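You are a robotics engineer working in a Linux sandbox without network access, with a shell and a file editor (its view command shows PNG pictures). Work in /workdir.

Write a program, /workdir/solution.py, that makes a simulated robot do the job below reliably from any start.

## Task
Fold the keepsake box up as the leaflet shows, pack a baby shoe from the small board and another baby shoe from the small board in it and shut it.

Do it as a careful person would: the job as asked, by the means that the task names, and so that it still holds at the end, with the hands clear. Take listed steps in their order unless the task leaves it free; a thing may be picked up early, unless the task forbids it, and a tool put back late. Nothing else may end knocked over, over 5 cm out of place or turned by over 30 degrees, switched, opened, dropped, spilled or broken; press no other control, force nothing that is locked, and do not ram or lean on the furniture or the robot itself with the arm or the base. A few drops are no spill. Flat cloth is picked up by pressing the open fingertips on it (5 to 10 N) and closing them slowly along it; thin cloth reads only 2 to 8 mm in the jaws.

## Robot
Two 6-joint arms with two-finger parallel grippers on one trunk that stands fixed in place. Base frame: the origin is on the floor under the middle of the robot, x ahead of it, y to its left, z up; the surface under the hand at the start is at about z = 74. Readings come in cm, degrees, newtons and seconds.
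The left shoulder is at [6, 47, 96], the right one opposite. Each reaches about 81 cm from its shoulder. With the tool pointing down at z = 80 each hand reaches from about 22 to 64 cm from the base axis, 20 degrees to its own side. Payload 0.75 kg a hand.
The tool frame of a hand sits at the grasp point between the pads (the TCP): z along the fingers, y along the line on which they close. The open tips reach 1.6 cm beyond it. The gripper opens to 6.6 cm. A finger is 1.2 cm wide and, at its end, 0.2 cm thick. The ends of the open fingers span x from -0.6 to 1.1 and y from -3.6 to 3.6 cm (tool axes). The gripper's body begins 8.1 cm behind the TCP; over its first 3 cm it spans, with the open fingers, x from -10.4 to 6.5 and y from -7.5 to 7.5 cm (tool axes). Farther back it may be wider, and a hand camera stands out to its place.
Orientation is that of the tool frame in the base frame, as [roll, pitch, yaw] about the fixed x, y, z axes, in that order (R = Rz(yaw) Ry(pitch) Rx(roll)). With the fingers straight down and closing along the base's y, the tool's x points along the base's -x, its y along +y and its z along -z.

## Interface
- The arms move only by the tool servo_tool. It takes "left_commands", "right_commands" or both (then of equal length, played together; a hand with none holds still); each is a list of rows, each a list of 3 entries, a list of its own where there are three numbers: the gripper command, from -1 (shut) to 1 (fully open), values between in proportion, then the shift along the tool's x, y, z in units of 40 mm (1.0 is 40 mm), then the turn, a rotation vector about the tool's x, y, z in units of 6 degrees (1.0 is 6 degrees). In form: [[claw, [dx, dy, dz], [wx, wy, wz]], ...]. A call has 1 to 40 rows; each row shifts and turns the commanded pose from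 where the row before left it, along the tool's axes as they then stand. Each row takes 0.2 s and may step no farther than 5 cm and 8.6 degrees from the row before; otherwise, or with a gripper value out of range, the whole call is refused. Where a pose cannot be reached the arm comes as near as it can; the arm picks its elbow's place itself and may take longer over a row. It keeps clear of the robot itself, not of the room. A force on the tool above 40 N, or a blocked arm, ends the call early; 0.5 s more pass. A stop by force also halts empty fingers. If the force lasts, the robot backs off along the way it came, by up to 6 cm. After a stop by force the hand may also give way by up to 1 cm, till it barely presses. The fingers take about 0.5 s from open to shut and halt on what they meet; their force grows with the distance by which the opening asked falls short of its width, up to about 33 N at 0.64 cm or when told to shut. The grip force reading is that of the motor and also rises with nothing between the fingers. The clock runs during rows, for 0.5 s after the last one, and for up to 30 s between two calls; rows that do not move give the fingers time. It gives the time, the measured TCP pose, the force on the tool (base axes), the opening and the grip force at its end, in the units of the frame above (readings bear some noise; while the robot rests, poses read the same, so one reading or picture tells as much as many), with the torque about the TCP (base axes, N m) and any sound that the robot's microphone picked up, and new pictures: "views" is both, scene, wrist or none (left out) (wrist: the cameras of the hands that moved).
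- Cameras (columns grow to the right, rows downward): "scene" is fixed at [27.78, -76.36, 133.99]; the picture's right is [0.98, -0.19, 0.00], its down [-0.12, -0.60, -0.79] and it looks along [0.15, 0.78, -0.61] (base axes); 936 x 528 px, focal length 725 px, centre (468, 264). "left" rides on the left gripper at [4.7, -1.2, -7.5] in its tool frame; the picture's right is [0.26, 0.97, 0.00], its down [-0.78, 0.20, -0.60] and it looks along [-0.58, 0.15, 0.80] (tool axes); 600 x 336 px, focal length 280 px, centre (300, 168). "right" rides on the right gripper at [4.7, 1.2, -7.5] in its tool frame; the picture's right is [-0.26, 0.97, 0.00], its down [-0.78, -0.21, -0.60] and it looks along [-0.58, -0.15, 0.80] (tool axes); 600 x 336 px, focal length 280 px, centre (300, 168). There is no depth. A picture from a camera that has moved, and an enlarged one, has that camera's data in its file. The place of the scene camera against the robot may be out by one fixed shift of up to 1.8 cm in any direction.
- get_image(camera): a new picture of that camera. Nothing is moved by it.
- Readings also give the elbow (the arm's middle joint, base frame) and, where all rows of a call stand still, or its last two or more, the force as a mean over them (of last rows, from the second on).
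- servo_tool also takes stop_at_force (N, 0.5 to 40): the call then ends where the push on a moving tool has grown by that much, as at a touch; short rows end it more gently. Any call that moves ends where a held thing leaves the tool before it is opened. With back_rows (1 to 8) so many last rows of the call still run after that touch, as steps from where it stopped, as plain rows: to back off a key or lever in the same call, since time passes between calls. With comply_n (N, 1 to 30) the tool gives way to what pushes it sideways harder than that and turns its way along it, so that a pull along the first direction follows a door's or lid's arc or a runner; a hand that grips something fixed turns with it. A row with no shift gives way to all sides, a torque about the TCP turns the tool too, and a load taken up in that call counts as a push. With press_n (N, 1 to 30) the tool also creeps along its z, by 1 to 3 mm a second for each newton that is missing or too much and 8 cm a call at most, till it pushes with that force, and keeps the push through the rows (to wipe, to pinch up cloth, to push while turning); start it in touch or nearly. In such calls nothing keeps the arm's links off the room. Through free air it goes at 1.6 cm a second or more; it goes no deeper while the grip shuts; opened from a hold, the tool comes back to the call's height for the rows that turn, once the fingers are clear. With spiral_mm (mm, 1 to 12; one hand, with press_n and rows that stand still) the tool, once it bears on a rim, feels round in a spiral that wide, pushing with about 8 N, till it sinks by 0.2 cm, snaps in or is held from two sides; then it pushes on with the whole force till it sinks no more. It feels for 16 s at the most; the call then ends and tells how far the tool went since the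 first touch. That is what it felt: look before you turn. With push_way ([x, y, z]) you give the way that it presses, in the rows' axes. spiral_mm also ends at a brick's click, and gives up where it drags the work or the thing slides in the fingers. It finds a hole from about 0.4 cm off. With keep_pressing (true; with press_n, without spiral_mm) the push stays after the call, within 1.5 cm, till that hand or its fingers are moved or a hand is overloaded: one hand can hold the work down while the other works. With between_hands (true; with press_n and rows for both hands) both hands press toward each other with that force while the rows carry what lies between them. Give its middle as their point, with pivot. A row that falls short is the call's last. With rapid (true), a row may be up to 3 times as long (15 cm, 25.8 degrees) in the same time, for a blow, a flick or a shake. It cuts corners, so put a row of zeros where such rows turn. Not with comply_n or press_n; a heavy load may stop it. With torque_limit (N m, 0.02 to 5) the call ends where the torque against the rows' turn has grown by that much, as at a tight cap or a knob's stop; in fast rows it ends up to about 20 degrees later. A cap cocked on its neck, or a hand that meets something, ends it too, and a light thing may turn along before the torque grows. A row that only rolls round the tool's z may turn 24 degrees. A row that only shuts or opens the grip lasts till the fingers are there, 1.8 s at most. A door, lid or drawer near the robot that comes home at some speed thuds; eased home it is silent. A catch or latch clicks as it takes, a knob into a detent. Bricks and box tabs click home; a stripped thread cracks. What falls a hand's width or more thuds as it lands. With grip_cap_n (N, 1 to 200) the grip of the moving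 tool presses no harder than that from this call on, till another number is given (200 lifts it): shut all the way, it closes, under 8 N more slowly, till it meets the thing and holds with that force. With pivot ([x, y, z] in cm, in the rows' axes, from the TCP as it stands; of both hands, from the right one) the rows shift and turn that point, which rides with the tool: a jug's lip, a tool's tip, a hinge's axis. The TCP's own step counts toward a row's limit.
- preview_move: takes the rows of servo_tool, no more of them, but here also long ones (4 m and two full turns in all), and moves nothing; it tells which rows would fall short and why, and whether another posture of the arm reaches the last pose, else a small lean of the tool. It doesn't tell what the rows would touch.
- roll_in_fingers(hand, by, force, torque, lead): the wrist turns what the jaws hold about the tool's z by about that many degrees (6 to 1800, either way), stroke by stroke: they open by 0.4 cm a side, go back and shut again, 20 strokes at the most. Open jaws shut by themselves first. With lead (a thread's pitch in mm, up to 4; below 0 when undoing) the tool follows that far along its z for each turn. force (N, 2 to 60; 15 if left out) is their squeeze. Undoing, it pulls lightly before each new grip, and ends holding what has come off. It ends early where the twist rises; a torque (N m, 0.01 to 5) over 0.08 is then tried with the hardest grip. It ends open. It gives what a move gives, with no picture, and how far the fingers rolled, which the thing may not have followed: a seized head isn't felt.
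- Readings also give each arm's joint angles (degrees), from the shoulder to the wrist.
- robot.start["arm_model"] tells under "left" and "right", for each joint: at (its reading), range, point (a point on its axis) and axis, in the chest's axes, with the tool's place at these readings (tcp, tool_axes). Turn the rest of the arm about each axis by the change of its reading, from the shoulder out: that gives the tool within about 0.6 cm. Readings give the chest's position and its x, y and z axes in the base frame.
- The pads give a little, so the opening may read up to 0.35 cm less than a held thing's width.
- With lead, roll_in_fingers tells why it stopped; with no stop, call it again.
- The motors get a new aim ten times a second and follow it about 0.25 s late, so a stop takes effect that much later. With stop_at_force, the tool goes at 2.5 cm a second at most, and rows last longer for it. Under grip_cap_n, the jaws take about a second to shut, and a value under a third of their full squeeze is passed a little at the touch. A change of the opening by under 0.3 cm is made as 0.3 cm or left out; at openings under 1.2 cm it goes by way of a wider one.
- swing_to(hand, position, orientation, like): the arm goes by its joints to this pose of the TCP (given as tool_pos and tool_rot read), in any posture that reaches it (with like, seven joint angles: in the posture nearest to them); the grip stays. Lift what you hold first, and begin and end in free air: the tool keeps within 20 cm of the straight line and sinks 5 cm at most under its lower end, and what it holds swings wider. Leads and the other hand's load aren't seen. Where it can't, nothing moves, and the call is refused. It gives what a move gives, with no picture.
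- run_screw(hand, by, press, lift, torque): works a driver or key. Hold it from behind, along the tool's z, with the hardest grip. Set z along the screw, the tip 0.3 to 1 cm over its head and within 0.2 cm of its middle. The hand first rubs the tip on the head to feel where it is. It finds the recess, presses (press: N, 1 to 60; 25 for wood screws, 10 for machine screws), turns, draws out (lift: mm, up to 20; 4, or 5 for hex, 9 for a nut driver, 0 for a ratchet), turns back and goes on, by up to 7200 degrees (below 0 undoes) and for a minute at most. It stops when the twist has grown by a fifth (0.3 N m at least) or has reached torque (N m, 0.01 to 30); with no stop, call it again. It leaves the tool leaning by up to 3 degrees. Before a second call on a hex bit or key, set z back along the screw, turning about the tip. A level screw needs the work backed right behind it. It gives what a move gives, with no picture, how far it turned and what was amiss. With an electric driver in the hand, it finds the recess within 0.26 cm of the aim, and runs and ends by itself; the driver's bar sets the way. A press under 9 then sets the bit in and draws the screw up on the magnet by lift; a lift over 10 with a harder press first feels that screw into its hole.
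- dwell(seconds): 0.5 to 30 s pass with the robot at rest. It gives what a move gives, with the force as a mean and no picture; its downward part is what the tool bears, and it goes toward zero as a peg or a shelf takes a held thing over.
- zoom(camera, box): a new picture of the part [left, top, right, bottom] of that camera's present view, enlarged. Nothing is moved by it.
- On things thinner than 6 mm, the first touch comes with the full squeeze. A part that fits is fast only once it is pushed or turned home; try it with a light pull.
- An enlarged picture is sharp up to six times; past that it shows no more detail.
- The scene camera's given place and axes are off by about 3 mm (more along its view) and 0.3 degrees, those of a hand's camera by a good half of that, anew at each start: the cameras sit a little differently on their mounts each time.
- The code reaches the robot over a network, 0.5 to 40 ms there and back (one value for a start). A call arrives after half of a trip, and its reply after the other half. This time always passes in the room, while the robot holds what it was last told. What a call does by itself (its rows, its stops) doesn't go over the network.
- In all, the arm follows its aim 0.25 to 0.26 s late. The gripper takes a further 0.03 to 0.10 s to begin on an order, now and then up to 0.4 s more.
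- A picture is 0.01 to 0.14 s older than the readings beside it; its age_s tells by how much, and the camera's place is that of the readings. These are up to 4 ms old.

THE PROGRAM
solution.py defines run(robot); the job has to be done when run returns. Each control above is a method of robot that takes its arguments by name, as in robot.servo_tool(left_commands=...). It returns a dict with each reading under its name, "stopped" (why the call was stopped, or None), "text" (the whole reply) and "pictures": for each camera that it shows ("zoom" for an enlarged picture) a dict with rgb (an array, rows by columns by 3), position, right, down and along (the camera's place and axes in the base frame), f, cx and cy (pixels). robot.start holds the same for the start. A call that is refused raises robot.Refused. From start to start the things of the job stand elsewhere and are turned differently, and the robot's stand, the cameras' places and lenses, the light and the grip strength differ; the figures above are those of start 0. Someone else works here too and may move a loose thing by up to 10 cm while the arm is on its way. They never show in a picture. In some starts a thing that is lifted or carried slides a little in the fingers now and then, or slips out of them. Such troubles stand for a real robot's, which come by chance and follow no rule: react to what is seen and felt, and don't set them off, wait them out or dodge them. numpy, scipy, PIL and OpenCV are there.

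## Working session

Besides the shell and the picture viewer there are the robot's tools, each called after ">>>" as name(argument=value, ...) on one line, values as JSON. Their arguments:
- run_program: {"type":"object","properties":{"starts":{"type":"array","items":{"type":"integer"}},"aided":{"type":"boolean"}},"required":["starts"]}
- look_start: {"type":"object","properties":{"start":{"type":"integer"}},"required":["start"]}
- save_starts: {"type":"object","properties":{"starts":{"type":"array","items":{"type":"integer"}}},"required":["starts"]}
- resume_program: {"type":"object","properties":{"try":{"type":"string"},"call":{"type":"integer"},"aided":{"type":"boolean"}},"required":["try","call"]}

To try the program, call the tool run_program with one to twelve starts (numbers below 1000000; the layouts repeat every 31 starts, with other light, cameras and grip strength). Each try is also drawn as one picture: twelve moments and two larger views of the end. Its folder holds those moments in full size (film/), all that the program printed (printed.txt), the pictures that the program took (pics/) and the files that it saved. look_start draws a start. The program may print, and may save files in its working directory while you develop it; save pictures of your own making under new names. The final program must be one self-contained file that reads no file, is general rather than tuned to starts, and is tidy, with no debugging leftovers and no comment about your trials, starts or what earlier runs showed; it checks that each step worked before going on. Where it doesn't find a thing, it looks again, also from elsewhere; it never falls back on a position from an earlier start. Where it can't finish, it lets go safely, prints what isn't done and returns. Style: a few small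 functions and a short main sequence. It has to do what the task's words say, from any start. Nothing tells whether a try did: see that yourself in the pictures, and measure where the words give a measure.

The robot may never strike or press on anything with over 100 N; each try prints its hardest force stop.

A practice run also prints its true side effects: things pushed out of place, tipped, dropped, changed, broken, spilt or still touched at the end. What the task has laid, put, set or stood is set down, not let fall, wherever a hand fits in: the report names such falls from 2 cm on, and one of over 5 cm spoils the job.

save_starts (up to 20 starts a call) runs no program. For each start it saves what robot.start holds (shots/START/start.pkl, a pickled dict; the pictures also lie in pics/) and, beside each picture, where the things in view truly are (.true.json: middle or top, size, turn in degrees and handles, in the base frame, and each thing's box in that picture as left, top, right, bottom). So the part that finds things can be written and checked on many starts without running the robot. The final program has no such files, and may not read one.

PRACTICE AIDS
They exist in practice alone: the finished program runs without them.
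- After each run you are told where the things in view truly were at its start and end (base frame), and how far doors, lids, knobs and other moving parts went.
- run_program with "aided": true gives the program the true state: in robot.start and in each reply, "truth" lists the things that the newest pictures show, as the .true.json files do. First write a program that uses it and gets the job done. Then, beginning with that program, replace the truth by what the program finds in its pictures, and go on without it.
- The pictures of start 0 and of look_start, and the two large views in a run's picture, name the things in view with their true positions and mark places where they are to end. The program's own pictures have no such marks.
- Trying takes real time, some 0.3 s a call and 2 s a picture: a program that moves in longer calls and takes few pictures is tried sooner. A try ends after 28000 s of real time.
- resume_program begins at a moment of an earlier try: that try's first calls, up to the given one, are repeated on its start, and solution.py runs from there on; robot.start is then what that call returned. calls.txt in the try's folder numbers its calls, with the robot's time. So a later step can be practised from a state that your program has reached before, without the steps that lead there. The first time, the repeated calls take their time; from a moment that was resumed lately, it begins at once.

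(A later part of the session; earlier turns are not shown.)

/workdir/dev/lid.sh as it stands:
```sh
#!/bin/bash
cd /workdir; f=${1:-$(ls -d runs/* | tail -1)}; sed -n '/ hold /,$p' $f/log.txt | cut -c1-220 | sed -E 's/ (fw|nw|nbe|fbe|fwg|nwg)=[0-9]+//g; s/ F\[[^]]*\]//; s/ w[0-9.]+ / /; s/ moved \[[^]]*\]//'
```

```bash
cd /workdir; sed -n '/STAGE edges/,$p' runs/068_start1/log.txt | cut -c1-230 | sed -E 's/ (fw|nw|nbe|fbe|fwg|nwg)=[0-9]+//g' | head -120
```

```text
#585 STAGE edges
#588 shoes [62.4 22. ] -1 [8.4 3.1] 17 | [48.7 25.7] -13 [19.1  4.4] 76 | true [(44.6, 27.0, 76.2, -12.0, 0), (58.1, 23.3, 76.2, -17.0, 0)]
#591 shoes [59.4 22.8] -17 [13.3  4.1] 45 | [45.6 26.6] -13 [11.6  4.1] 39 | true [(44.6, 27.0, 76.2, -12.0, 0), (58.1, 23.3, 76.2, -17.0, 0)]
#594 shoes [53.6 24.5] -15 [28.2  4.2] 103 | true [(44.6, 27.0, 76.2, -12.0, 0), (58.1, 23.3, 76.2, -17.0, 0)]
#597 shoes [59.6 22.7] -17 [13.7  4. ] 45 | true [(44.6, 27.0, 76.2, -12.0, 0), (58.1, 23.3, 76.2, -17.0, 0)]
#600 shoes [60.  22.5] -18 [11.6  3.9] 37 | true [(44.6, 27.0, 76.2, -12.0, 0), (58.1, 23.3, 76.2, -17.0, 0)]
#602 around [29.5 11.8  1.5] F[-0.7 -0.3  0.8] w6.6  [31.7, 6.9, 8.0]
#602 [-0.1  0.2 -0.3]
#603 grip [29.7 11.4  2. ] F[ 1.2 -0.8 -1.8] w3.41  [31.7, 6.9, 8.0]
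#603 [ 0.1 -0.2  0.2] 13.0
#604 carried [29.4 11.5  9.1] F[ 0.3 -0.2 -2.3] w3.41  [31.7, 6.9, 8.0]
#604 [-0.1 -0.1 -0.2] [(58.0, 23.2, 83.8, -18.0, 0), (44.6, 27.0, 76.2, -12.0, 0)]
#605 carried [ 0.2 -3.4  8.8] F[-1.6  3.3  0.8] w3.41  [31.7, 6.9, 8.0]
#605 [ 0.2  0.2 -0.4] [(31.2, 3.5, 83.3, 8.0, 1), (44.6, 27.0, 76.2, -12.0, 0)]
#608 look put_shoe [23, 164] [32.1  6.9  8.4] moved [-0.3  0.1  0.1] err [ 0.4 -0.   0.4] !far back ear:92(78)
#609 carried [ 0.  -3.5  8.9] F[ 1.6 -3.9 -0.1] w3.41  [31.7, 6.9, 8.0]
#609 [0.  0.1 0. ] [(30.8, 3.4, 83.4, 8.0, 0), (44.6, 27.0, 76.2, -12.0, 0)]
#610 carried [-0.1 -3.7  3.1] F[ 0.2 -1.  -0.4] w3.41  [31.7, 6.9, 8.0]
#610 [-0.  -0.1  0.2] [(30.7, 3.2, 77.6, 8.0, 1), (44.6, 27.0, 76.2, -12.0, 0)]
#611 carried [-0.1 -3.5  1.5] F[-1.3  3.2  2.7] w3.41  [31.7, 6.9, 8.0]
#611 [-0.1  0.1 -0.1] [(30.7, 3.4, 76.1, 9.0, 0), (44.6, 27.0, 76.2, -12.0, 0)]
#612 open [-0.1 -3.5  1.5] F[-1.3  2.5  0.8] w4.7  [31.7, 6.8, 8.0]
#617 look stand_back [147, 188] [32.4  6.7  8.2] moved [ 0.3 -0.1 -0.2] err [ 0.7 -0.1  0.2] !far back ear:92(78)
#620 shoes [48.4 25.9] 36 [9.8 3.1] 22 | [31.6  3.3] 9 [11.7  4. ] 37 | true [(30.7, 3.4, 76.1, 9.0, 0), (44.6, 27.0, 76.2, -12.0, 0)]
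#623 shoes [45.8 26.7] -9 [13.   4.5] 44 | true [(30.7, 3.4, 76.1, 9.0, 0), (44.6, 27.0, 76.2, -12.0, 0)]
#626 shoes [45.6 26.6] -12 [12.   4.2] 40 | true [(30.7, 3.4, 76.1, 9.0, 0), (44.6, 27.0, 76.2, -12.0, 0)]
#629 shoes [45.9 26.6] -12 [12.1  4.1] 40 | true [(30.7, 3.4, 76.1, 9.0, 0), (44.6, 27.0, 76.2, -12.0, 0)]
#631 around [16.1 17.7  1.8] F[ 0.4 -0.4  0.6] w6.6  [31.7, 6.8, 8.0]
#631 [ 0. -0. -0.]
#632 grip [16.  17.7  1.7] F[ 2.1 -0.2 -0.1] w3.55  [31.7, 6.8, 8.0]
#632 [-0.1 -0.1 -0.1] 14.0
#633 carried [16.2 17.6  9.4] F[-0.1 -0.9 -2.5] w3.55  [31.7, 6.8, 8.0]
#633 [ 0.1 -0.1  0.1] [(30.7, 3.4, 76.1, 9.0, 0), (44.7, 26.9, 83.8, -12.0, 0)]
#634 carried [0.1 2.3 9.1] F[-1.6  2.3  0.9] w3.55  [31.7, 6.8, 8.0]
#634 [ 0.   0.3 -0.1] [(30.7, 3.4, 76.1, 9.0, 0), (31.0, 9.2, 83.6, 8.0, 0)]
#637 look put_shoe [6, 187] [32.4  6.9  8.4] moved [-0.   0.1  0.1] err [0.7 0.1 0.4] !far back ear:92(78)
#638 carried [0.2 2.1 8.9] F[-0.9  1.5 -0.1] w3.55  [31.7, 6.8, 8.0]
#638 [ 0.2  0.1 -0. ] [(30.7, 3.4, 76.1, 9.0, 0), (31.1, 9.1, 83.3, 9.0, 1)]
#639 carried [-0.1  2.   3. ] F[ 0.4 -0.8  1.3] w3.55  [31.7, 6.8, 8.0]
#639 [-0.1 -0.   0.1] [(30.7, 3.4, 76.1, 9.0, 0), (30.8, 9.0, 77.5, 8.0, 1)]
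#640 carried [-0.   1.9  1.6] F[-1.3  1.3  0.7] w3.55  [31.7, 6.8, 8.0]
#640 [-0.  -0.1 -0. ] [(30.7, 3.4, 76.1, 9.0, 0), (30.9, 8.8, 76.1, 8.0, 1)]
#641 open [-0.   1.9  1.6] F[-1.3  2.8  0. ] w4.84  [31.7, 6.8, 8.0]
#646 look stand_back [131, 186] [32.4  6.7  8.2] moved [ 0.  -0.1 -0.1] err [ 0.7 -0.1  0.2] !far back ear:92(78)
#649 shoes [31.9  8.7] 8 [11.9  4. ] 39 | true [(30.7, 3.4, 76.1, 9.0, 0), (30.9, 8.8, 76.1, 8.0, 0)]
#649 STAGE shoes
SHORT 650 right hand out of reach, approached as far as the arm can: row 26 (row 26: the arm would meet the other arm; short by 1.1 cm and 5.0 degrees)
#653 look approach [34, 27] [32.1  6.9  8.2] moved [-0.3  0.1 -0.1] err [0.4 0.1 0.2] !far back ear:92(78)
SHORT 654 right hand out of reach, approached as far as the arm can: row 1 (row 1: the arm would meet the other arm; short by 1.5 cm and 3.0 degrees)
SHORT 655 right hand out of reach, approached as far as the arm can: row 1 (row 1: the arm would meet the other arm; short by 1.8 cm and 4.0 degrees)
SHORT 657 right hand out of reach, approached as far as the arm can: row 1 (row 1: the arm would meet the other arm; short by 2.6 cm and 1.0 degrees)
SHORT 658 right hand out of reach, approached as far as the arm can: row 1 (row 1: the arm would meet the other arm; short by 0.3 cm and 2.0 degrees)
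#661 look stand_back [34, 83] [32.1  6.7  8.9] moved [-2.9 11.7  8.9] err [ 0.4 -0.1  0.9] !far back ear:92(78)
SHORT 662 right hand out of reach, approached as far as the arm can: row 1 (row 1: the arm would meet the other arm; short by 2.0 cm and 5.0 degrees)
#665 look approach [31, 29] [32.1  6.8  8.2] moved [ 0.   0.1 -0.7] err [0.4 0.  0.2] !far back ear:92(78)
SHORT 666 right hand out of reach, approached as far as the arm can: row 1 (row 1: the arm would meet the other arm; short by 1.4 cm and 3.0 degrees)
SHORT 667 right hand out of reach, approached as far as the arm can: row 1 (row 1: the arm would meet the other arm; short by 2.1 cm and 4.0 degrees)
SHORT 669 right hand out of reach, approached as far as the arm can: row 1 (row 1: the arm would meet the other arm; short by 2.3 cm and 1.0 degrees)
SHORT 670 right hand out of reach, approached as far as the arm can: row 1 (row 1: the arm would meet the other arm; short by 0.6 cm and 3.0 degrees)
#673 look stand_back [33, 85] [32.1  6.6  9. ] moved [-2.9 11.6  9. ] err [ 0.4 -0.2  1. ] !far back ear:92(78)
SHORT 674 right hand out of reach, approached as far as the arm can: row 1 (row 1: the arm would meet the other arm; short by 2.2 cm and 6.0 degrees)
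#677 look approach [31, 27] [32.1  6.8  8.2] moved [ 0.   0.2 -0.9] err [0.4 0.  0.2] !far back ear:92(78)
#677 TROUBLE the box is not to be seen
#681 look stand_back [153, 181] [32.5  6.8  8.4] moved [ 0.4 -0.   0.2] err [ 0.8 -0.   0.4] back:0>0(0) lid:0>0(-0) !far back ear:92(78)
#685 look approach [114, 22] [32.2  6.6  8.3] moved [-0.3 -0.1 -0.1] err [ 0.5 -0.2  0.3] !far back ear:92(78)
#692 look stand_back [150, 225] [34.8 -4.9  0.7] moved [-0.2  0.1  0.7] err [ 0.5 -0.2  0.7] !far back ear:92(78)
#696 look approach [21, 231] [34.8 -4.8  0.7] moved [-0.1  0.1  0.1] err [ 0.5 -0.1  0.7] !far back ear:92(78)
SOUND 697 heard: click, click
#699 look bring_over [222] [35.  -4.7  0.5] moved [ 0.2  0.  -0.2] err [ 0.7 -0.   0.5] !far back ear:92(78)
#699 hold [-0.2  7.3  6.2] F[ 1.8 -1.5 11.4] w0.0 flap=53 [34.3, -4.7, 0.0]
#701 clamp [  0.1 -30.1   1.9] F[0.8 1.7 0.2] w0.2 flap=54 [34.3, -4.7, 0.0]
#702 lift [  0.3 -13.6  20.7] F[-2.3 -3.7 -1. ] w0.2 tilt=5 flap=47 lid=58 [34.5, -4.9, 1.0]
#703 lift [  0.1 -26.1  12.8] F[ 2.4  1.9 -1.1] w0.2 tilt=3 flap=54 lid=27 [34.3, -4.9, 0.0]
#707 look lift_lid [163] [34.9 -4.8  0.3] moved [-0.  -0.1 -0.3] err [ 0.6 -0.   0.3] back:22>25(5) !lid:0(24) !far back ear:92(80)
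#708 behind [  0.3 -26.6   6.3] F[-1.8 -0.1  1.4] w0.0 tilt=1 flap=53 lid=24 [34.3, -4.7, 0.0]
#709 push [ 0.1 -6.7  8.6] F[ 0.9 -0.1  3.3] w6.38 lid=123 flap=53 back=14 [34.4, -4.6, 1.0]
#710 left off [-0.1 -6.8  8.4] F[-0.2 -0.4  1.8] w6.38 lid=123 flap=53 back=14 [34.4, -4.6, 1.0]
#711 lowered [ 0.4 -5.8  6.7] F[-1.5 -5.1 13.7] w6.29 lid=126 back=10 flap=53 [34.8, -2.8, 2.0]
#713 look push_lid_over [80] [35.5 -3.   1.7] moved [0.6 1.8 1.4] err [ 0.7 -0.2 -0.3] lid:60>50(126) !back:90(10) !far wing:97(110) !far back ear:92(158) !near wing:97(110) !near back ear:88(159)
#714 front [-0.   6.9 17.1] F[0.8 0.  1.5] w0.0 lid=126 back=10 flap=53 [34.9, -2.8, 2.0]
#715 tuck59,58 lead[0. 0. 0.] [-0.1  7.8 12.1] F[ 0.3 -0.6  1.1] w0.0 lid=127 back=9 flap=53 [34.9, -2.5, 2.0]
#716 tuck59,72 lead[0.  0.  0.1] [ 0.   7.5 11.6] F[-1.3  2.1  0.8] w0.0 lid=127 back=8 flap=53 [35.0, -2.5, 2.0]
#717 tuck59,85 lead[0.1 0.2 0.1] [-0.1  6.8 11.2] F[-0.8  1.9  0.7] w0.0 lid=127 back=8 flap=53 [35.0, -2.5, 2.0]
#718 tuck60,92 lead[0.2 0.3 0. ] [-0.1  6.7 10.8] F[-1.2  0.7  1.4] w0.0 lid=127 back=8 flap=53 [35.0, -2.4, 2.0]
#719 tuck61,100 lead[0.3 0.4 0. ] [-0.1  6.6 10.3] F[-0.9  2.9  1.4] w0.0 lid=127 back=8 flap=53 [35.0, -2.4, 2.0]
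#720 tuck62,107 lead[ 0.3  0.4 -0. ] [ 0.1  6.4 10. ] F[-0.9  2.4  1.1] w0.0 lid=127 back=8 flap=53 [35.1, -2.3, 2.0]
#721 tuck66,107 lead[ 0.3  0.4 -0. ] [-0.   6.7  9. ] F[ 0.1 -0.4  1.5] w0.0 lid=128 back=7 flap=53 [35.2, -2.2, 2.0]
#722 tuck69,107 lead[ 0.3  0.4 -0.1] [-0.   7.   8.1] F[-0.3  0.   1.7] w0.0 lid=128 back=6 flap=53 [35.3, -1.9, 2.0]
#723 tuck73,107 lead[ 0.3  0.4 -0. ] [-0.  7.  7.] F[0.5 0.4 1.3] w0.0 lid=128 back=6 flap=53 [35.4, -1.8, 2.0]
#724 tuck76,104 lead[ 0.3  0.5 -0.1] [0.1 7.2 6.8] F[ 0.1 -0.2  0.9] w0.0 lid=128 back=5 flap=53 [35.5, -1.6, 2.0]
#725 tuck79,102 lead[ 0.2  0.5 -0.1] [0.1 7.4 6.5] F[ 0.3 -0.1  0.9] w0.0 lid=129 back=5 flap=53 [35.5, -1.5, 3.0]
#727 left off [ 0.6 -6.7  6.2] F[-5.2 -6.3 27. ] w6.24 lid=131 back=3 flap=53 [35.6, -1.4, 3.0]
#729 flap out 1.0 0.0
#730 raised [-0.5 -8.   6. ] F[ 1.8  0.9 -1. ] w6.38 lid=120 back=10 flap=53 [35.4, -1.0, 2.0]
#732 look tuck [67] [36.1 -1.3  1.9] moved [0.6 1.7 0.2] err [ 0.7 -0.3 -0.1] lid:79>46(120) !back:90(10) !far wing:97(113) !far back ear:92(150) !near wing:97(108) !near back ear:88(156)
#733 front [-0.2  6.  18. ] F[ 0.9 -0.6  1.8] w0.0 lid=120 back=10 flap=53 [35.4, -1.0, 2.0]
#734 tuck59,58 lead[0.1 0.  0. ] [-0.1  7.7 12. ] F[ 0.9 -0.1  2.2] w0.0 lid=126 back=11 flap=53 [35.4, -1.0, 2.0]
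#735 tuck59,72 lead[0.1 0.1 0.1] [-0.1  7.3 11.4] F[-1.2  2.2  0.7] w0.0 lid=126 back=11 flap=53 [35.5, -0.9, 2.0]
#736 tuck59,85 lead[0.1 0.2 0.1] [-0.   6.8 11.2] F[-2.1  1.8  1.1] w0.0 lid=126 back=11 flap=53 [35.5, -0.9, 2.0]
#737 tuck60,92 lead[0.1 0.3 0. ] [ 0.   6.6 10.8] F[-0.7  0.4  0.8] w0.0 lid=126 back=11 flap=53 [35.5, -0.9, 2.0]
#738 tuck61,100 lead[ 0.2  0.4 -0.1] [-0.1  6.4 10.4] F[-1.3  0.6  0.6] w0.0 lid=126 back=10 flap=53 [35.5, -0.8, 2.0]
#739 tuck62,107 lead[ 0.3  0.4 -0.1] [-0.1  6.2  9.9] F[-1.5  0.9  0. ] w0.0 lid=126 back=10 flap=53 [35.5, -0.8, 2.0]
#740 tuck66,107 lead[ 0.3  0.4 -0.1] [-0.1  6.6  9. ] F[0.1 0.3 1.4] w0.0 lid=126 back=10 flap=53 [35.6, -0.6, 2.0]
#741 tuck69,107 lead[ 0.3  0.4 -0.1] [0.1 6.8 8. ] F[-0.8 -0.6  2.1] w0.0 lid=126 back=9 flap=53 [35.7, -0.3, 3.0]
#742 tuck73,107 lead[ 0.2  0.4 -0.1] [0.1 6.9 7.1] F[-0.5 -0.9  1.6] w0.0 lid=126 back=9 flap=53 [35.8, -0.2, 3.0]
#743 tuck76,104 lead[ 0.2  0.5 -0.1] [-0.   7.1  6.7] F[-0.3  0.7  2. ] w0.0 lid=126 back=8 flap=53 [35.8, -0.1, 3.0]
#744 tuck79,102 lead[ 0.2  0.5 -0.1] [0.  7.2 6.5] F[ 0.4 -0.3  1.5] w0.0 lid=127 back=8 flap=53 [35.8, 0.0, 3.0]
#746 left off [-0.6 -8.7  4.5] F[-2.5 -4.1 19.7] w6.47 lid=127 back=7 flap=53 [35.9, 0.1, 3.0]
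#748 flap out 1.0 0.0
#749 raised [-1.3 -9.7  6. ] F[ 1.3  0.7 -2.9] w6.22 lid=94 back=9 flap=53 [36.0, 3.3, 0.0]
#751 look tuck [118] [36.8  2.9  1.4] moved [ 0.7  4.2 -0.5] err [ 0.8 -0.4  1.4] lid:79>0(94) !back:67(9) !near back ear:88(98)
#752 front [-0.1 -7.1 23.6] F[ 3.5 -4.3  0.2] w0.0 lid=94 flap=53 back=9 [36.0, 3.3, 0.0]
```

```bash
cd /workdir; sed -n '/STAGE front/,$p' runs/068_start22/log.txt | cut -c1-230  | head -70
```

```text
#411 STAGE front
#415 look approach [179, 36] [35.6 -9.5  0.9] moved [-0.  -0.   0.1] err [-0.2  0.1 -0.1] !far back ear:92(82)
#422 look stand_back [212, 149] [33.4  7.  -0.2] moved [ 0.4  0.  -0.2] err [-0.2  0.1 -0.2] !far back ear:92(82)
#426 look approach [13, 110] [33.6  7.  -0.4] moved [ 0.2 -0.1 -0.2] err [-0.   0.1 -0.4] !far back ear:92(82)
#429 look action [117] [33.5  7.1 -0.2] moved [-0.1  0.1  0.2] err [-0.1  0.3 -0.2] !far back ear:92(82)
#430 down [  9.9 -23.    0.5] F[-3.2 -1.9 12.8] w6.48  [33.6, 6.8, 0.0]
#431 push [  9.4 -23.    0.4] F[ 7.3 -0.7  9. ] w6.6  [33.6, 6.8, 0.0]
#451 walked g0.80 [  8.4 -22.6   1.4] F[12.1  1.2 -4. ] w6.6 fwg=12 [33.8, 6.8, -2.0]
#473 peak160 lead-1.20 miss0.65 [  0.8 -23.9   2. ] F[-1.6  0.2  2.6] w6.56 fwg=166 [33.8, 6.7, -2.0]
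#479 look stand_back [218, 165] [33.6  6.9 -1.9] moved [ 0.7 -0.2 -1.7] err [-0.2  0.2  0.1] far wing:96>100(98) !far back ear:92(82)
#483 look approach [187, 29] [33.4  6.9 -2.1] moved [-0.1 -0.1 -0.1] err [-0.4  0.2 -0.1] !far back ear:92(82)
#490 look stand_back [219, 183] [32.4  5.6 20.9] moved [-0.1  0.2 -0.1] err [-0.1  0.2 -0.1] !far back ear:92(82)
#494 look approach [28, 122] [32.5  5.5 21.1] moved [ 0.  -0.1  0.1] err [-0.   0.1  0.1] !far back ear:92(82)
#497 look action [137] [32.5  5.6 21.1] moved [ 0.   0.1 -0. ] err [-0.   0.3  0.1] !far back ear:92(82)
#498 down [-10.2 -23.1   0.4] F[ 1.1 -0.9 10.3] w6.58  [32.5, 5.3, 21.0]
#499 push [ -9.2 -22.9   0.5] F[-8.2 -2.8 -1.7] w6.6  [32.5, 5.3, 21.0]
#503 LOST 1.1 4 14 11 ahead1.35 g0.87 [ -7.8 -23.2   1.2] F[ 1.2  1.6 -1.8] w6.58  [32.5, 5.4, 21.0]
#503 TROUBLE the finger slipped off the near wing
#508 look stand_back [185, 184] [31.9  6.7 20.8] moved [-0.6  1.1 -0.3] err [ 0.1  0.1 -0.2] near wing:0>-2(0) !far back ear:92(82)
#512 look approach [164, 32] [31.6  6.6 20.2] moved [-0.3 -0.1 -0.6] err [-0.2  0.  -0.8] !far back ear:92(82)
#519 look stand_back [201, 193] [32.6  5.5 21.1] moved [0.1 0.1 0.1] err [0.  0.2 0.1] !far back ear:92(82)
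#523 look approach [29, 140] [32.6  5.4 21.3] moved [-0.1 -0.1  0.2] err [-0.   0.1  0.3] !far back ear:92(82)
#526 look action [138] [32.7  5.5 21.3] moved [ 0.1  0.1 -0. ] err [-0.   0.2  0.3] !far back ear:92(82)
#527 down [-10.3 -23.1   0.3] F[0.9 0.4 6.9] w6.54  [32.7, 5.3, 21.0]
#528 push [ -9.2 -22.9   0.4] F[-6.8 -3.9 -0.4] w6.6  [32.7, 5.3, 21.0]
#534 LOST 1.4 4 24 11 ahead1.31 g0.83 [ -7.9 -23.3   1.2] F[0.8 0.9 0.9] w6.6  [32.7, 5.3, 21.0]
#534 TROUBLE the finger slipped off the near wing
#539 look stand_back [150, 157] [32.1  6.6 20.6] moved [-0.5  1.1 -0.7] err [ 0.2  0.1 -0.4] near wing:-2>0(0) !far back ear:92(82)
#543 look approach [28, 115] [31.9  6.6 21.2] moved [-0.2 -0.   0.6] err [-0.   0.1  0.2] !far back ear:92(82)
#546 look action [128] [31.9  6.7 21.1] moved [ 0.1  0.2 -0. ] err [0.  0.2 0.1] !far back ear:92(82)
#547 down [-10.1 -22.9   0.4] F[ 0.  -0.9  9.1] w6.56  [31.9, 6.5, 21.0]
#548 push [ -9.2 -22.7   0.5] F[-8.8 -4.8 -1.4] w6.6  [31.9, 6.5, 21.0]
#553 LOST 1.2 4 19 11 ahead1.53 g1.12 [ -7.5 -23.    1.3] F[ 1.3  1.2 -0.3] w6.6  [32.0, 6.6, 21.0]
#553 TROUBLE the finger slipped off the near wing
#558 look stand_back [185, 170] [31.2  8.  21. ] moved [-0.7  1.3 -0.1] err [0.1 0.1 0. ] near wing:0>2(0) !far back ear:92(82)
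#562 look approach [173, 37] [30.8  8.  20.6] moved [-0.4 -0.  -0.5] err [-0.3  0.1 -0.4] !far back ear:92(82)
#569 look stand_back [180, 177] [32.6  5.5 21.2] moved [0.1 0.1 0.2] err [-0.1  0.2  0.2] !far back ear:92(82)
#573 look approach [28, 143] [32.7  5.4 21.3] moved [ 0.  -0.1  0.2] err [-0.   0.1  0.3] !far back ear:92(82)
#576 look action [150] [32.7  5.5 21.3] moved [ 0.   0.1 -0. ] err [-0.   0.2  0.3] !far back ear:92(82)
#577 down [-10.2 -23.1   0.4] F[-0.3 -2.4  9.6] w6.58  [32.7, 5.3, 21.0]
#578 push [ -9.1 -23.    0.5] F[-9.1 -4.7 -1.1] w6.6  [32.7, 5.3, 21.0]
#584 LOST 1.4 4 24 11 ahead1.28 g1.10 [ -7.6 -23.3   1. ] F[0.6 0.5 0.4] w6.6  [32.7, 5.4, 21.0]
#584 TROUBLE the finger slipped off the near wing
#589 look stand_back [176, 171] [32.   6.9 21.3] moved [-0.6  1.4  0. ] err [0.1 0.1 0.3] near wing:2>2(1) !far back ear:92(82)
#593 look approach [151, 36] [31.7  6.8 20.8] moved [-0.3 -0.1 -0.6] err [-0.2  0.  -0.2] !far back ear:92(82)
#600 look stand_back [221, 175] [32.4  5.5 21.1] moved [-0.1  0.1  0.1] err [-0.1  0.2  0.1] !far back ear:92(82)
#604 look approach [29, 123] [32.5  5.4 21.3] moved [ 0.  -0.1  0.2] err [-0.   0.1  0.3] !far back ear:92(82)
#607 look action [148] [32.5  5.5 21.4] moved [0.  0.  0.1] err [-0.   0.2  0.4] !far back ear:92(82)
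#608 down [-10.2 -23.    0.4] F[-0.4 -0.1  9.9] w6.58  [32.5, 5.3, 21.0]
#609 push [ -9.1 -22.9   0.5] F[-7.3 -4.6 -0.8] w6.6  [32.5, 5.3, 21.0]
#625 LOST 1.4 12 14 11 ahead1.21 g1.16 [ -7.7 -23.2   1.7] F[ 1.8  2.6 -2.4] w6.56  [32.4, 5.3, 22.0]
#625 TROUBLE the finger slipped off the near wing
#630 look stand_back [162, 170] [31.7  6.7 22.3] moved [-0.8  1.3  0.9] err [-0.   0.2  0.3] near wing:2>-2(0) !far back ear:92(82)
#634 Not done: the near wing is not up
```

```bash
cd /workdir; for s in 1 2 3 9 22 30; do echo == $s; sed -n '/STAGE sides/,/STAGE ears/p' runs/068_start$s/log.txt | grep -E 'peak|open|ear:' | grep -vE 'look (approach|action)' | sed -E 's/ moved \[[^]]*\]//; s/look stand_back \[[^]]*\] \[[^]]*\]//; s/ F\[[^]]*\]//' | cut -c1-150; done
```

```text
== 1
#202 peak155 [-6.7 -3.9  3.1] w0.22 nbe=154 nw=87 [37.7, -4.7, 0.0]
#203 open [-4.5 -7.6  3. ] w4.06 nbe=91 nw=89 [37.7, -4.7, 0.0]
#209  err [ 0.6 -0.3  0.4] near back ear:92>88(91)
#220 peak155 [-6.3  5.1  2.9] w0.26 nfe=148 nw=89 [37.8, -4.8, -1.0]
#221 open [-4.6  7.6  2.9] w4.0 nfe=87 nw=89 [37.8, -4.8, -1.0]
#227  err [ 0.5 -0.2  0.7] near front ear:92>90(87)
#249 peak155 [6.3 5.7 3.6] w0.53 tilt=3 ffe=142 fw=82 [32.7, -15.3, 0.0]
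#250 open [4.8 7.4 3.3] w4.04 ffe=84 fw=84 [32.1, -15.4, -2.0]
#256  err [ 0.5 -0.3  0. ] far front ear:92>84(84)
#278 peak155 [ 6.5 -3.7  3.3] w0.2 fbe=153 fw=82 [32.7, -15.4, -1.0]
#279 open [ 4.9 -7.7  3.8] w3.98 fbe=90 fw=81 [32.8, -15.3, 0.0]
#285  err [ 0.5 -0.3 -0.5] far back ear:92>92(90)
== 2
#229 peak155 [-6.6 -3.8  3.1] w0.2 nbe=155 nw=87 [38.2, -4.6, 0.0]
#230 open [-4.6 -7.8  3. ] w3.99 nbe=92 nw=89 [38.1, -4.6, 0.0]
#235  err [ 0.1 -0.5 -0.6] near back ear:92>88(92)
#246 peak155 [-6.3  5.   3.1] w0.23 nfe=149 nw=89 [38.2, -4.6, -1.0]
#247 open [-4.7  7.7  3.1] w3.99 nfe=88 nw=90 [38.2, -4.6, -1.0]
#253  err [ 0.1 -0.6 -0.1] near front ear:92>90(88)
#275 peak155 [6.6 5.3 3.4] w0.43 tilt=1 ffe=143 fw=83 [33.3, -15.1, 1.0]
#276 open [4.6 7.4 3.1] w3.99 ffe=84 fw=84 [32.7, -15.3, -1.0]
#282  err [-0.3 -0.4 -0.4] far front ear:92>84(84)
#304 peak155 [ 6.5 -3.9  3.2] w0.2 fbe=151 fw=83 [33.6, -14.7, 0.0]
#305 open [ 4.8 -7.7  3.5] w3.99 fbe=89 fw=83 [33.6, -14.8, 0.0]
#311  err [-0.1 -0.5 -0.6] far back ear:92>92(89)
== 3
#192 peak155 [-6.6 -3.9  3.1] w0.23 nbe=155 nw=86 [37.5, -4.4, 0.0]
#193 open [-4.6 -7.7  3.1] w4.0 nbe=92 nw=88 [37.4, -4.4, 0.0]
#199  err [ 0.6 -0.3 -0.2] near back ear:92>86(92)
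#210 peak155 [-6.3  5.   3. ] w0.28 nfe=149 nw=91 [37.4, -4.4, 0.0]
#211 open [-4.5  7.7  2.9] w3.98 nfe=88 nw=89 [37.4, -4.4, 0.0]
#217  err [ 0.6 -0.3 -0.3] near front ear:92>94(88)
#239 peak155 [6.5 5.4 3.4] w0.48 tilt=1 ffe=143 fw=82 [32.9, -14.9, 0.0]
#240 open [4.7 8.  3.3] w3.98 ffe=85 fw=84 [32.3, -15.0, -2.0]
#246  err [ 0.4 -0.2  0.3] far front ear:92>86(85)
#257 peak155 [ 6.7 -3.9  3.4] w0.21 fbe=152 fw=83 [32.3, -15.1, -2.0]
#258 open [ 4.8 -7.7  3.6] w3.98 fbe=90 fw=84 [32.3, -15.1, -2.0]
#263  err [ 0.5 -0.3  0.2] far back ear:92>94(90)
== 9
#192  err [-0.1 -0.6 -0.3] !near back ear:-18(-34)
#203 peak155 [-6.7 -4.   3.1] w0.22 nbe=154 nw=85 [38.1, -4.4, 0.0]
#204 open [-4.7 -7.9  3. ] w4.0 nbe=91 nw=88 [38.1, -4.5, 0.0]
#210  err [-0.1 -0.5 -0.6] near back ear:92>92(91)
#221 peak155 [-6.3  4.6  3.2] w0.22 nfe=150 nw=87 [38.1, -4.4, 0.0]
#222 open [-4.7  7.8  3.2] w3.98 nfe=89 nw=88 [38.1, -4.4, 0.0]
#228  err [-0.  -0.6 -0.6] near front ear:92>90(89)
#250 peak155 [6.6 5.6 3.7] w0.52 tilt=3 ffe=141 fw=82 [33.5, -15.2, 0.0]
#251 open [4.8 7.6 3.5] w3.98 ffe=83 fw=82 [32.7, -15.4, -2.0]
#257  err [-0.3 -0.4 -0.8] far front ear:92>82(83)
#279 peak155 [ 6.8 -3.9  3.3] w0.22 fbe=150 fw=79 [33.8, -15.2, 0.0]
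#280 open [ 5.2 -7.8  3.7] w4.0 fbe=89 fw=80 [33.8, -15.2, 0.0]
#286  err [-0.4 -0.6 -0.3] far back ear:92>90(89)
== 22
#238 peak155 [-6.7 -4.   3.1] w0.2 nbe=154 nw=87 [38.5, -4.9, -1.0]
#239 open [-4.6 -7.7  3.1] w3.98 nbe=91 nw=88 [38.5, -4.9, -1.0]
#245  err [-0.2  0.2  0.6] near back ear:92>92(91)
#256 peak155 [-6.4  4.6  3.2] w0.2 nfe=152 nw=88 [38.4, -4.8, -1.0]
#257 open [-4.6  7.7  3. ] w3.98 nfe=90 nw=89 [38.4, -4.8, -1.0]
#263  err [-0.1  0.2  0.7] near front ear:92>90(90)
#285 peak155 [6.3 5.6 3.3] w0.5 tilt=4 ffe=141 fw=82 [33.5, -15.5, -1.0]
#286 open [4.6 7.6 3.1] w3.98 ffe=83 fw=83 [33.1, -15.6, -2.0]
#292  err [-0.1  0.2  0.6] far front ear:92>82(83)
#303 peak155 [ 6.6 -4.1  3.3] w0.22 fbe=150 fw=80 [33.0, -15.6, -2.0]
#304 open [ 4.8 -7.7  3.6] w3.98 fbe=89 fw=82 [33.0, -15.6, -2.0]
#309  err [-0.1  0.2  0.2] far back ear:92>92(89)
== 30
#207 peak155 [-6.4 -4.2  3. ] w0.22 nbe=152 nw=87 [38.4, -4.5, 0.0]
#208 open [-4.5 -7.6  3. ] w3.98 nbe=90 nw=89 [38.4, -4.5, 0.0]
#214  err [-0.3 -0.4 -0.3] near back ear:92>92(90)
#225 peak155 [-6.3  4.6  3.1] w0.22 nfe=151 nw=88 [38.3, -4.4, 1.0]
#226 open [-4.5  7.7  3. ] w3.98 nfe=89 nw=90 [38.3, -4.4, 1.0]
#232  err [-0.3 -0.4 -0.1] near front ear:92>90(89)
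#254 peak155 [6.6 5.4 3.4] w0.44 tilt=2 ffe=142 fw=83 [34.0, -14.9, 2.0]
#255 open [4.8 7.7 3.1] w3.98 ffe=84 fw=84 [33.5, -15.0, 1.0]
#261  err [-0.4 -0.4 -1.1] far front ear:92>84(84)
#272 peak155 [ 6.7 -4.1  3.4] w0.2 fbe=151 fw=82 [33.5, -15.1, 0.0]
#273 open [ 5.  -7.8  3.6] w3.98 fbe=89 fw=83 [33.5, -15.1, 0.0]
#279  err [-0.4 -0.4 -0.2] far back ear:92>94(89)
```

```bash
cd /workdir; sed -n '/STAGE ears/,$p' runs/068_start9/log.txt | sed -E 's/ moved \[[^]]*\]//' | cut -c1-210 | head -70
```

```text
#286 STAGE ears
#290 look approach [113, 46] [ 33.3 -15.8  -0.4] err [-0.5 -0.6 -0.4]
#297 look stand_back [129, 121] [34.8 -8.6 -0.5] err [-0.3 -0.6 -0.5]
#301 look approach [99, 26] [34.9 -8.6 -0.5] err [-0.2 -0.6 -0.5]
#304 look steady [110] [35.  -8.5 -0.5] err [-0.1 -0.6 -0.5]
#305 down [ 1.4 17.4  0.5] F[-1.   0.4 14.1] w6.6  [35.1, -7.9, 0.0]
#306 push [ 1.5 16.6  0.6] F[-2.8 10.9 -0.8] w6.6  [35.1, -7.9, 0.0]
#348 peak178 lead-0.35 miss-0.15 [-3.3  1.8  7.6] F[ 1.2 -1.7  4.8] w3.92 inner=43 top=46 front=89 [35.2, -8.1, 0.0]
#354 look stand_back [91, 112] [34.9 -8.5 -0.2] err [-0.3 -0.5 -0.2] front:46>50(51) top:44>40(23) !inner:0(18)
#358 look approach [81, 25] [34.9 -8.6 -0.2] err [-0.3 -0.6 -0.2] !top:40(23) !inner:0(18)
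#361 look latch [82] [35.1 -8.8 -0.6] err [-0.2 -0.9 -0.6] !top:43(23) !inner:0(18)
#362 over [-4.  15.8  7.4] F[-0.5 -1.   2.1] w6.6 inner=18 top=23 fw=82 front=50 nfe=89 nw=90 [35.3, -7.9, 0.0]
#363 roll[59.  51.3  2.5 18.6  0. ] lead[ 0.  -0.2 -0. ] [-4.  12.2  7.7] F[-0.5  3.7 -0.5] w6.6 inner=19 top=26 fw=82 nfe=89 front=68 nw=90 [35.3, -7.9, 0.0]
#364 roll[70.  60.   5.  18.6  0. ] lead[ 0.  -0.1  0. ] [-4.   9.2  7.1] F[-1.2  3.   2. ] w6.6 top=32 inner=24 nfe=89 front=82 fw=82 nw=90 [35.3, -7.9, 0.0]
#365 roll[75.  67.5  6.5 18.6  0. ] lead[-0. -0.  0.] [-4.   8.1  6.4] F[-1.   3.1  2.6] w6.6 top=36 inner=28 nfe=90 front=88 fw=82 nw=90 [35.3, -7.9, 0.0]
#366 roll[80.  75.   8.  18.6  0. ] lead[-0.  -0.1  0. ] [-4.   7.2  5.4] F[-0.3  2.9  3.6] w6.6 top=44 nfe=90 inner=33 front=90 fw=82 nw=90 [35.3, -7.9, 0.0]
#367 roll[81.  80.   9.  18.6  0.5] lead[-0.1 -0.2  0.1] [-4.   6.9  5. ] F[0.5 4.2 4.3] w6.0 nfe=90 top=50 inner=38 front=90 fw=83 nw=90 [35.3, -7.9, 0.0]
#368 roll[82.  85.  10.  18.6  1. ] lead[-0.1 -0.2  0.2] [-4.   6.5  5. ] F[-0.7  5.8  4.4] w5.48 nfe=90 top=53 inner=42 front=90 fw=83 nw=90 [35.3, -7.9, 0.0]
#369 roll[86.  86.5 10.  18.6  1. ] lead[-0.1 -0.2  0.2] [-4.   6.1  4.8] F[-0.8  5.6  4.1] w5.46 nfe=91 inner=46 top=53 front=90 fw=84 nw=90 [35.3, -7.9, 0.0]
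#370 roll[90.  88.  10.  18.6  1. ] lead[-0.1 -0.3  0.3] [-4.   6.   4.5] F[-2.   7.3  6.3] w5.52 nfe=94 inner=52 top=55 front=91 fw=84 nw=90 [35.3, -7.9, 0.0]
#371 roll[90.  90.3 20.  18.7  1. ] lead[-0.2 -0.4  0.3] [-3.9  6.   3.9] F[-1.   6.1  5. ] w5.24 nfe=97 inner=61 top=55 front=91 fw=85 nw=90 [35.3, -7.9, 0.0]
#372 roll[90.  92.7 30.  18.7  1. ] lead[-0.3 -0.5  0.3] [-3.9  6.3  3. ] F[-1.6  8.3  7. ] w4.68 nfe=96 inner=76 top=53 front=91 fw=85 nw=90 [35.3, -7.9, 0.0]
STOP 373 stopped in row 2 (left hand): the held thing left the tool; the commanded pose is now the measured one
#373 roll[90.  95.  40.  18.8  1. ] lead[0. 0. 0.] [-3.8  6.6  2.3] F[-0.8 -1.4  1.5] w4.36 nfe=93 inner=88 front=90 top=52 fw=86 nw=90 [35.3, -8.0, 1.0]
#374 roll[90.  95.7 46.7 18.9  1. ] lead[-0.1 -0.2  0.4] [-3.9  6.8  1.3] F[ 1.7 -1.2  1.8] w3.98 nfe=90 inner=95 front=88 top=52 fw=86 nw=90 [35.3, -8.0, 1.0]
#375 roll[90.  96.3 53.3 19.1  1. ] lead[ 0.  -0.4  0.8] [-4.2  7.   0.9] F[ 0.7  1.8 -1. ] w3.48 nfe=90 inner=103 front=89 top=48 fw=87 nw=90 [35.3, -7.9, 1.0]
STOP 376 stopped in row 1 (left hand): the held thing left the tool; the commanded pose is now the measured one
#376 roll[90.  97.  60.  19.2  1. ] lead[0. 0. 0.] [-4.2  7.1  0.9] F[-1.2  0.6 -0.4] w3.04 nfe=90 inner=108 front=89 top=49 fw=87 nw=90 [35.3, -8.0, 1.0]
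#377 pinch [-3.5  8.5  0.8] F[ 2.4 -5.5  0. ] w0.84 nfe=90 front=90 inner=121 top=58 fw=88 nw=90 [36.0, -7.6, 1.0]
#378 light [-3.6  8.3  0.8] F[-0.7  5.3 -0.5] w0.9 nfe=90 front=90 inner=120 top=60 fw=88 nw=90 [36.0, -7.8, 1.0]
#379 down [-3.9  8.1  0.7] F[-0.3  1.   9.4] w0.9 nfe=90 front=90 inner=119 top=60 fw=88 nw=90 [35.7, -7.9, 1.0]
#380 down [-3.9  8.1  0.7] F[ 0.5 -0.8 14. ] w0.9 nfe=90 front=90 inner=119 top=61 fw=88 nw=90 [35.7, -8.0, 1.0]
#381 down [-3.9  8.1  0.7] F[ 0.2 -0.7 16.9] w0.9 nfe=90 front=90 inner=119 top=61 fw=88 nw=90 [35.7, -8.0, 1.0]
#382 down [-3.9  8.1  0.7] F[ 2.7 -2.2 18.5] w0.9 nfe=90 front=90 inner=119 top=61 fw=88 nw=90 [35.7, -8.0, 1.0]
#383 open [-4.  8.  1.] F[ 0.2  1.  -1.9] w3.98 nfe=90 inner=98 front=87 top=45 nw=90 fw=88 [35.6, -6.8, 0.0]
#389 look stand_back [105, 143] [35.3 -7.2 -0.4] err [-0.2 -0.5 -0.4] front:60>51(52) top:70>76(30) inner:30>42(69) !far back ear:90(76)
#393 look approach [86, 24] [35.4 -7.  -0.8] err [-0.1 -0.3 -0.8] !top:76(30) !inner:40(69) !far back ear:90(76)
#396 look latch [93] [35.6 -7.2 -0.3] err [ 0.1 -0.5 -0.3] !top:74(30) !inner:35(69) !far back ear:90(76)
#397 over [-3.9 10.3  6. ] F[0.5 0.3 1. ] w6.6 inner=69 top=30 nfe=89 front=52 fw=88 nw=90 [35.5, -6.7, 0.0]
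#398 roll[60.1 67.2 20.1 18.6  0. ] lead[ 0.  0. -0.] [-4.1  9.6  6.1] F[-2.2  2.9  0. ] w6.6 inner=69 top=32 nfe=89 front=53 fw=88 nw=90 [35.5, -6.7, 0.0]
#399 roll[70.  60.   5.  18.6  0. ] lead[ 0.2  0.1 -0.1] [-4.2  9.3  7.3] F[ 0.2  0.1 -1.6] w6.6 inner=69 top=32 nfe=89 fw=88 front=52 nw=90 [35.5, -6.7, 0.0]
#400 roll[75.  67.5  6.5 18.6  0. ] lead[ 0.2  0.4 -1.1] [-4.   7.7  7.9] F[-6.6  9.4 18.5] w6.54 inner=60 top=54 nfe=89 fw=88 front=63 nw=90 [35.5, -6.7, 0.0]
#401 roll[80.  75.   8.  18.6  0. ] lead[ 0.2  1.2 -1.2] [-4.1  5.3  8.2] F[-4.5  2.4 25.1] w6.34 top=75 inner=58 fw=91 nfe=90 front=88 nw=90 [35.5, -6.7, 0.0]
#402 roll[81.  80.   9.  18.6  0.5] lead[ 0.3  1.2 -1.2] [-4.   5.3  7.8] F[-1.7 -3.6 29.6] w5.68 top=97 nfe=90 inner=58 fw=91 front=89 nw=90 [35.5, -6.7, 0.0]
#403 roll[82.  85.  10.  18.6  1. ] lead[ 0.3  1.2 -1.2] [-4.   5.3  7.3] F[-3.6  0.  22.7] w5.2 top=96 nfe=90 inner=58 fw=91 front=89 nw=90 [35.5, -6.7, 0.0]
#404 roll[86.  86.5 10.  18.6  1. ] lead[ 0.3  1.2 -1.2] [-4.   5.2  7.1] F[-4.8  2.6 25.8] w5.24 top=96 nfe=90 inner=58 fw=91 front=89 nw=90 [35.5, -6.7, 0.0]
#405 roll[90.  88.  10.  18.6  1. ] lead[ 0.2  1.2 -1.2] [-4.   5.   6.9] F[-4.9  4.9 26.9] w5.32 top=97 nfe=90 inner=58 fw=91 front=89 nw=90 [35.5, -6.7, 0.0]
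#406 roll[90.  90.3 20.  18.7  1. ] lead[ 0.2  1.2 -1.2] [-3.9  5.1  6.6] F[-7.2  9.9 33.2] w5.02 top=97 nfe=91 inner=58 fw=91 front=90 nw=90 [35.5, -6.7, 0.0]
STOP 407 stopped in row 2 (left hand): the force on the tool passed its limit at 40 N (the readings are from after the stop); the commanded pose is now the mea
#407 TROUBLE a move was stopped: stopped in row 2 (left hand): the force on the tool passed its limit at 40 N (the readings are from after the stop); the commanded pose is now the measured one
#411 look stand_back [122, 124] [35.3 -7.5  0.2] err [-0.3 -0.2 -0.8] front:90>74(52) top:93>58(56) inner:30>45(58) !far back ear:90(76) !near wall:100(90)
#415 look approach [109, 24] [35.2 -7.2  0.1] err [-0.4  0.1 -0.9] !front:70(52) !inner:45(58) !far back ear:90(76)
#418 look latch [109] [35.2 -7.1 -0.3] err [-0.4  0.1 -1.3] !front:61(52) !inner:46(58) !far back ear:90(76) !near wall:99(90)
#419 over [-3.9  9.4  6.1] F[-0.3 -0.5  0.5] w6.6 top=56 inner=58 nfe=89 front=52 fw=90 nw=90 [35.6, -7.2, 1.0]
#420 roll[65.6 60.1 25.6 18.6  0. ] lead[ 0.1  0.1 -0. ] [-4.2  8.9  6.1] F[-2.   1.2  1.2] w6.6 inner=58 top=56 nfe=89 front=52 fw=90 nw=90 [35.6, -7.2, 1.0]
#421 roll[70.  60.   5.  18.6  0. ] lead[ 0.2  0.3 -0. ] [-4.2  9.1  7.2] F[ 1.6 -2.4 -1.4] w6.6 inner=58 top=56 nfe=89 fw=90 front=52 nw=90 [35.6, -7.2, 1.0]
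#422 roll[75.  67.5  6.5 18.6  0. ] lead[0.3 0.2 0. ] [-4.1  8.2  6.3] F[-1.8  2.1  0.3] w6.6 inner=58 top=56 nfe=89 front=52 fw=90 nw=90 [35.6, -7.2, 1.0]
#423 roll[80.  75.   8.  18.6  0. ] lead[0.4 0.2 0.1] [-4.1  7.2  5.4] F[-1.6  3.3  1.1] w6.6 nfe=89 inner=58 top=56 front=54 fw=90 nw=90 [35.6, -7.2, 1.0]
#424 roll[81.  80.   9.  18.6  0.5] lead[0.4 0.1 0.2] [-4.   6.9  4.9] F[-1.7  3.2  0.8] w6.0 nfe=89 inner=58 top=56 front=59 fw=90 nw=90 [35.6, -7.2, 1.0]
STOP 425 stopped in row 3 (left hand): the held thing left the tool; the commanded pose is now the measured one
#425 roll[82.  85.  10.  18.6  1. ] lead[0. 0. 0.] [-3.9  6.8  4.5] F[-0.4  0.8  0.6] w5.6 nfe=89 inner=83 top=34 front=62 fw=90 nw=90 [35.6, -7.2, 1.0]
#426 roll[86.  86.5 10.  18.6  1. ] lead[-0.1 -0.3  0.4] [-3.9  6.6  4.3] F[-2.4  7.2  2.9] w5.52 nfe=89 inner=85 top=34 front=64 fw=91 nw=90 [35.7, -7.3, 1.0]
#427 roll[90.  88.  10.  18.6  1. ] lead[-0.2 -0.6  0.7] [-3.8  6.2  4.2] F[-0.6  4.9  2. ] w5.48 nfe=89 inner=85 top=34 front=70 fw=91 nw=90 [35.7, -7.3, 1.0]
#428 roll[90.  90.3 20.  18.7  1. ] lead[-0.3 -0.5  0.6] [-3.8  5.9  4. ] F[0.2 6.2 4.9] w5.32 nfe=94 inner=96 top=25 front=74 fw=91 nw=91 [35.7, -7.3, 2.0]
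#429 roll[90.  92.7 30.  18.7  1. ] lead[-0.4 -0.4  0.1] [-3.8  5.8  3.9] F[-3.1  9.  12.2] w5.06 nfe=89 inner=115 top=6 front=77 fw=91 nw=91 [35.7, -7.3, 2.0]
#430 roll[90.  95.  40.  18.8  1. ] lead[-0.6  0.1 -1. ] [-3.7  5.7  3.8] F[-2.2  6.7 21.5] w4.98 nfe=90 inner=120 top=1 front=78 fw=91 nw=91 [35.7, -7.4, 2.0]
#431 roll[90.  95.7 46.7 18.9  1. ] lead[-0.8  0.7 -1.2] [-3.7  5.6  2.7] F[ 0.9  1.7 20.2] w4.76 nfe=91 inner=117 front=78 top=4 fw=91 nw=91 [35.7, -7.4, 1.0]
#432 roll[90.  96.3 53.3 19.1  1. ] lead[-1.1  1.2 -1.2] [-3.7  5.7  2.7] F[ 4.1 -7.5 20.2] w4.7 nfe=89 inner=117 front=78 top=5 fw=91 nw=91 [35.7, -7.4, 1.0]
#433 roll[90.  97.  60.  19.2  1. ] lead[-1.1  1.2 -1.2] [-3.9  6.   2.6] F[ 5.6 -8.2 19.5] w4.68 nfe=89 inner=118 front=79 top=4 fw=91 nw=91 [35.4, -7.1, 1.0]
#434 pinch [-3.9  7.1  2.6] F[-2.  -0.4  0.6] w4.64 tilt=1 nfe=90 inner=120 front=80 top=3 fw=91 nw=91 [35.3, -6.0, 0.0]
```

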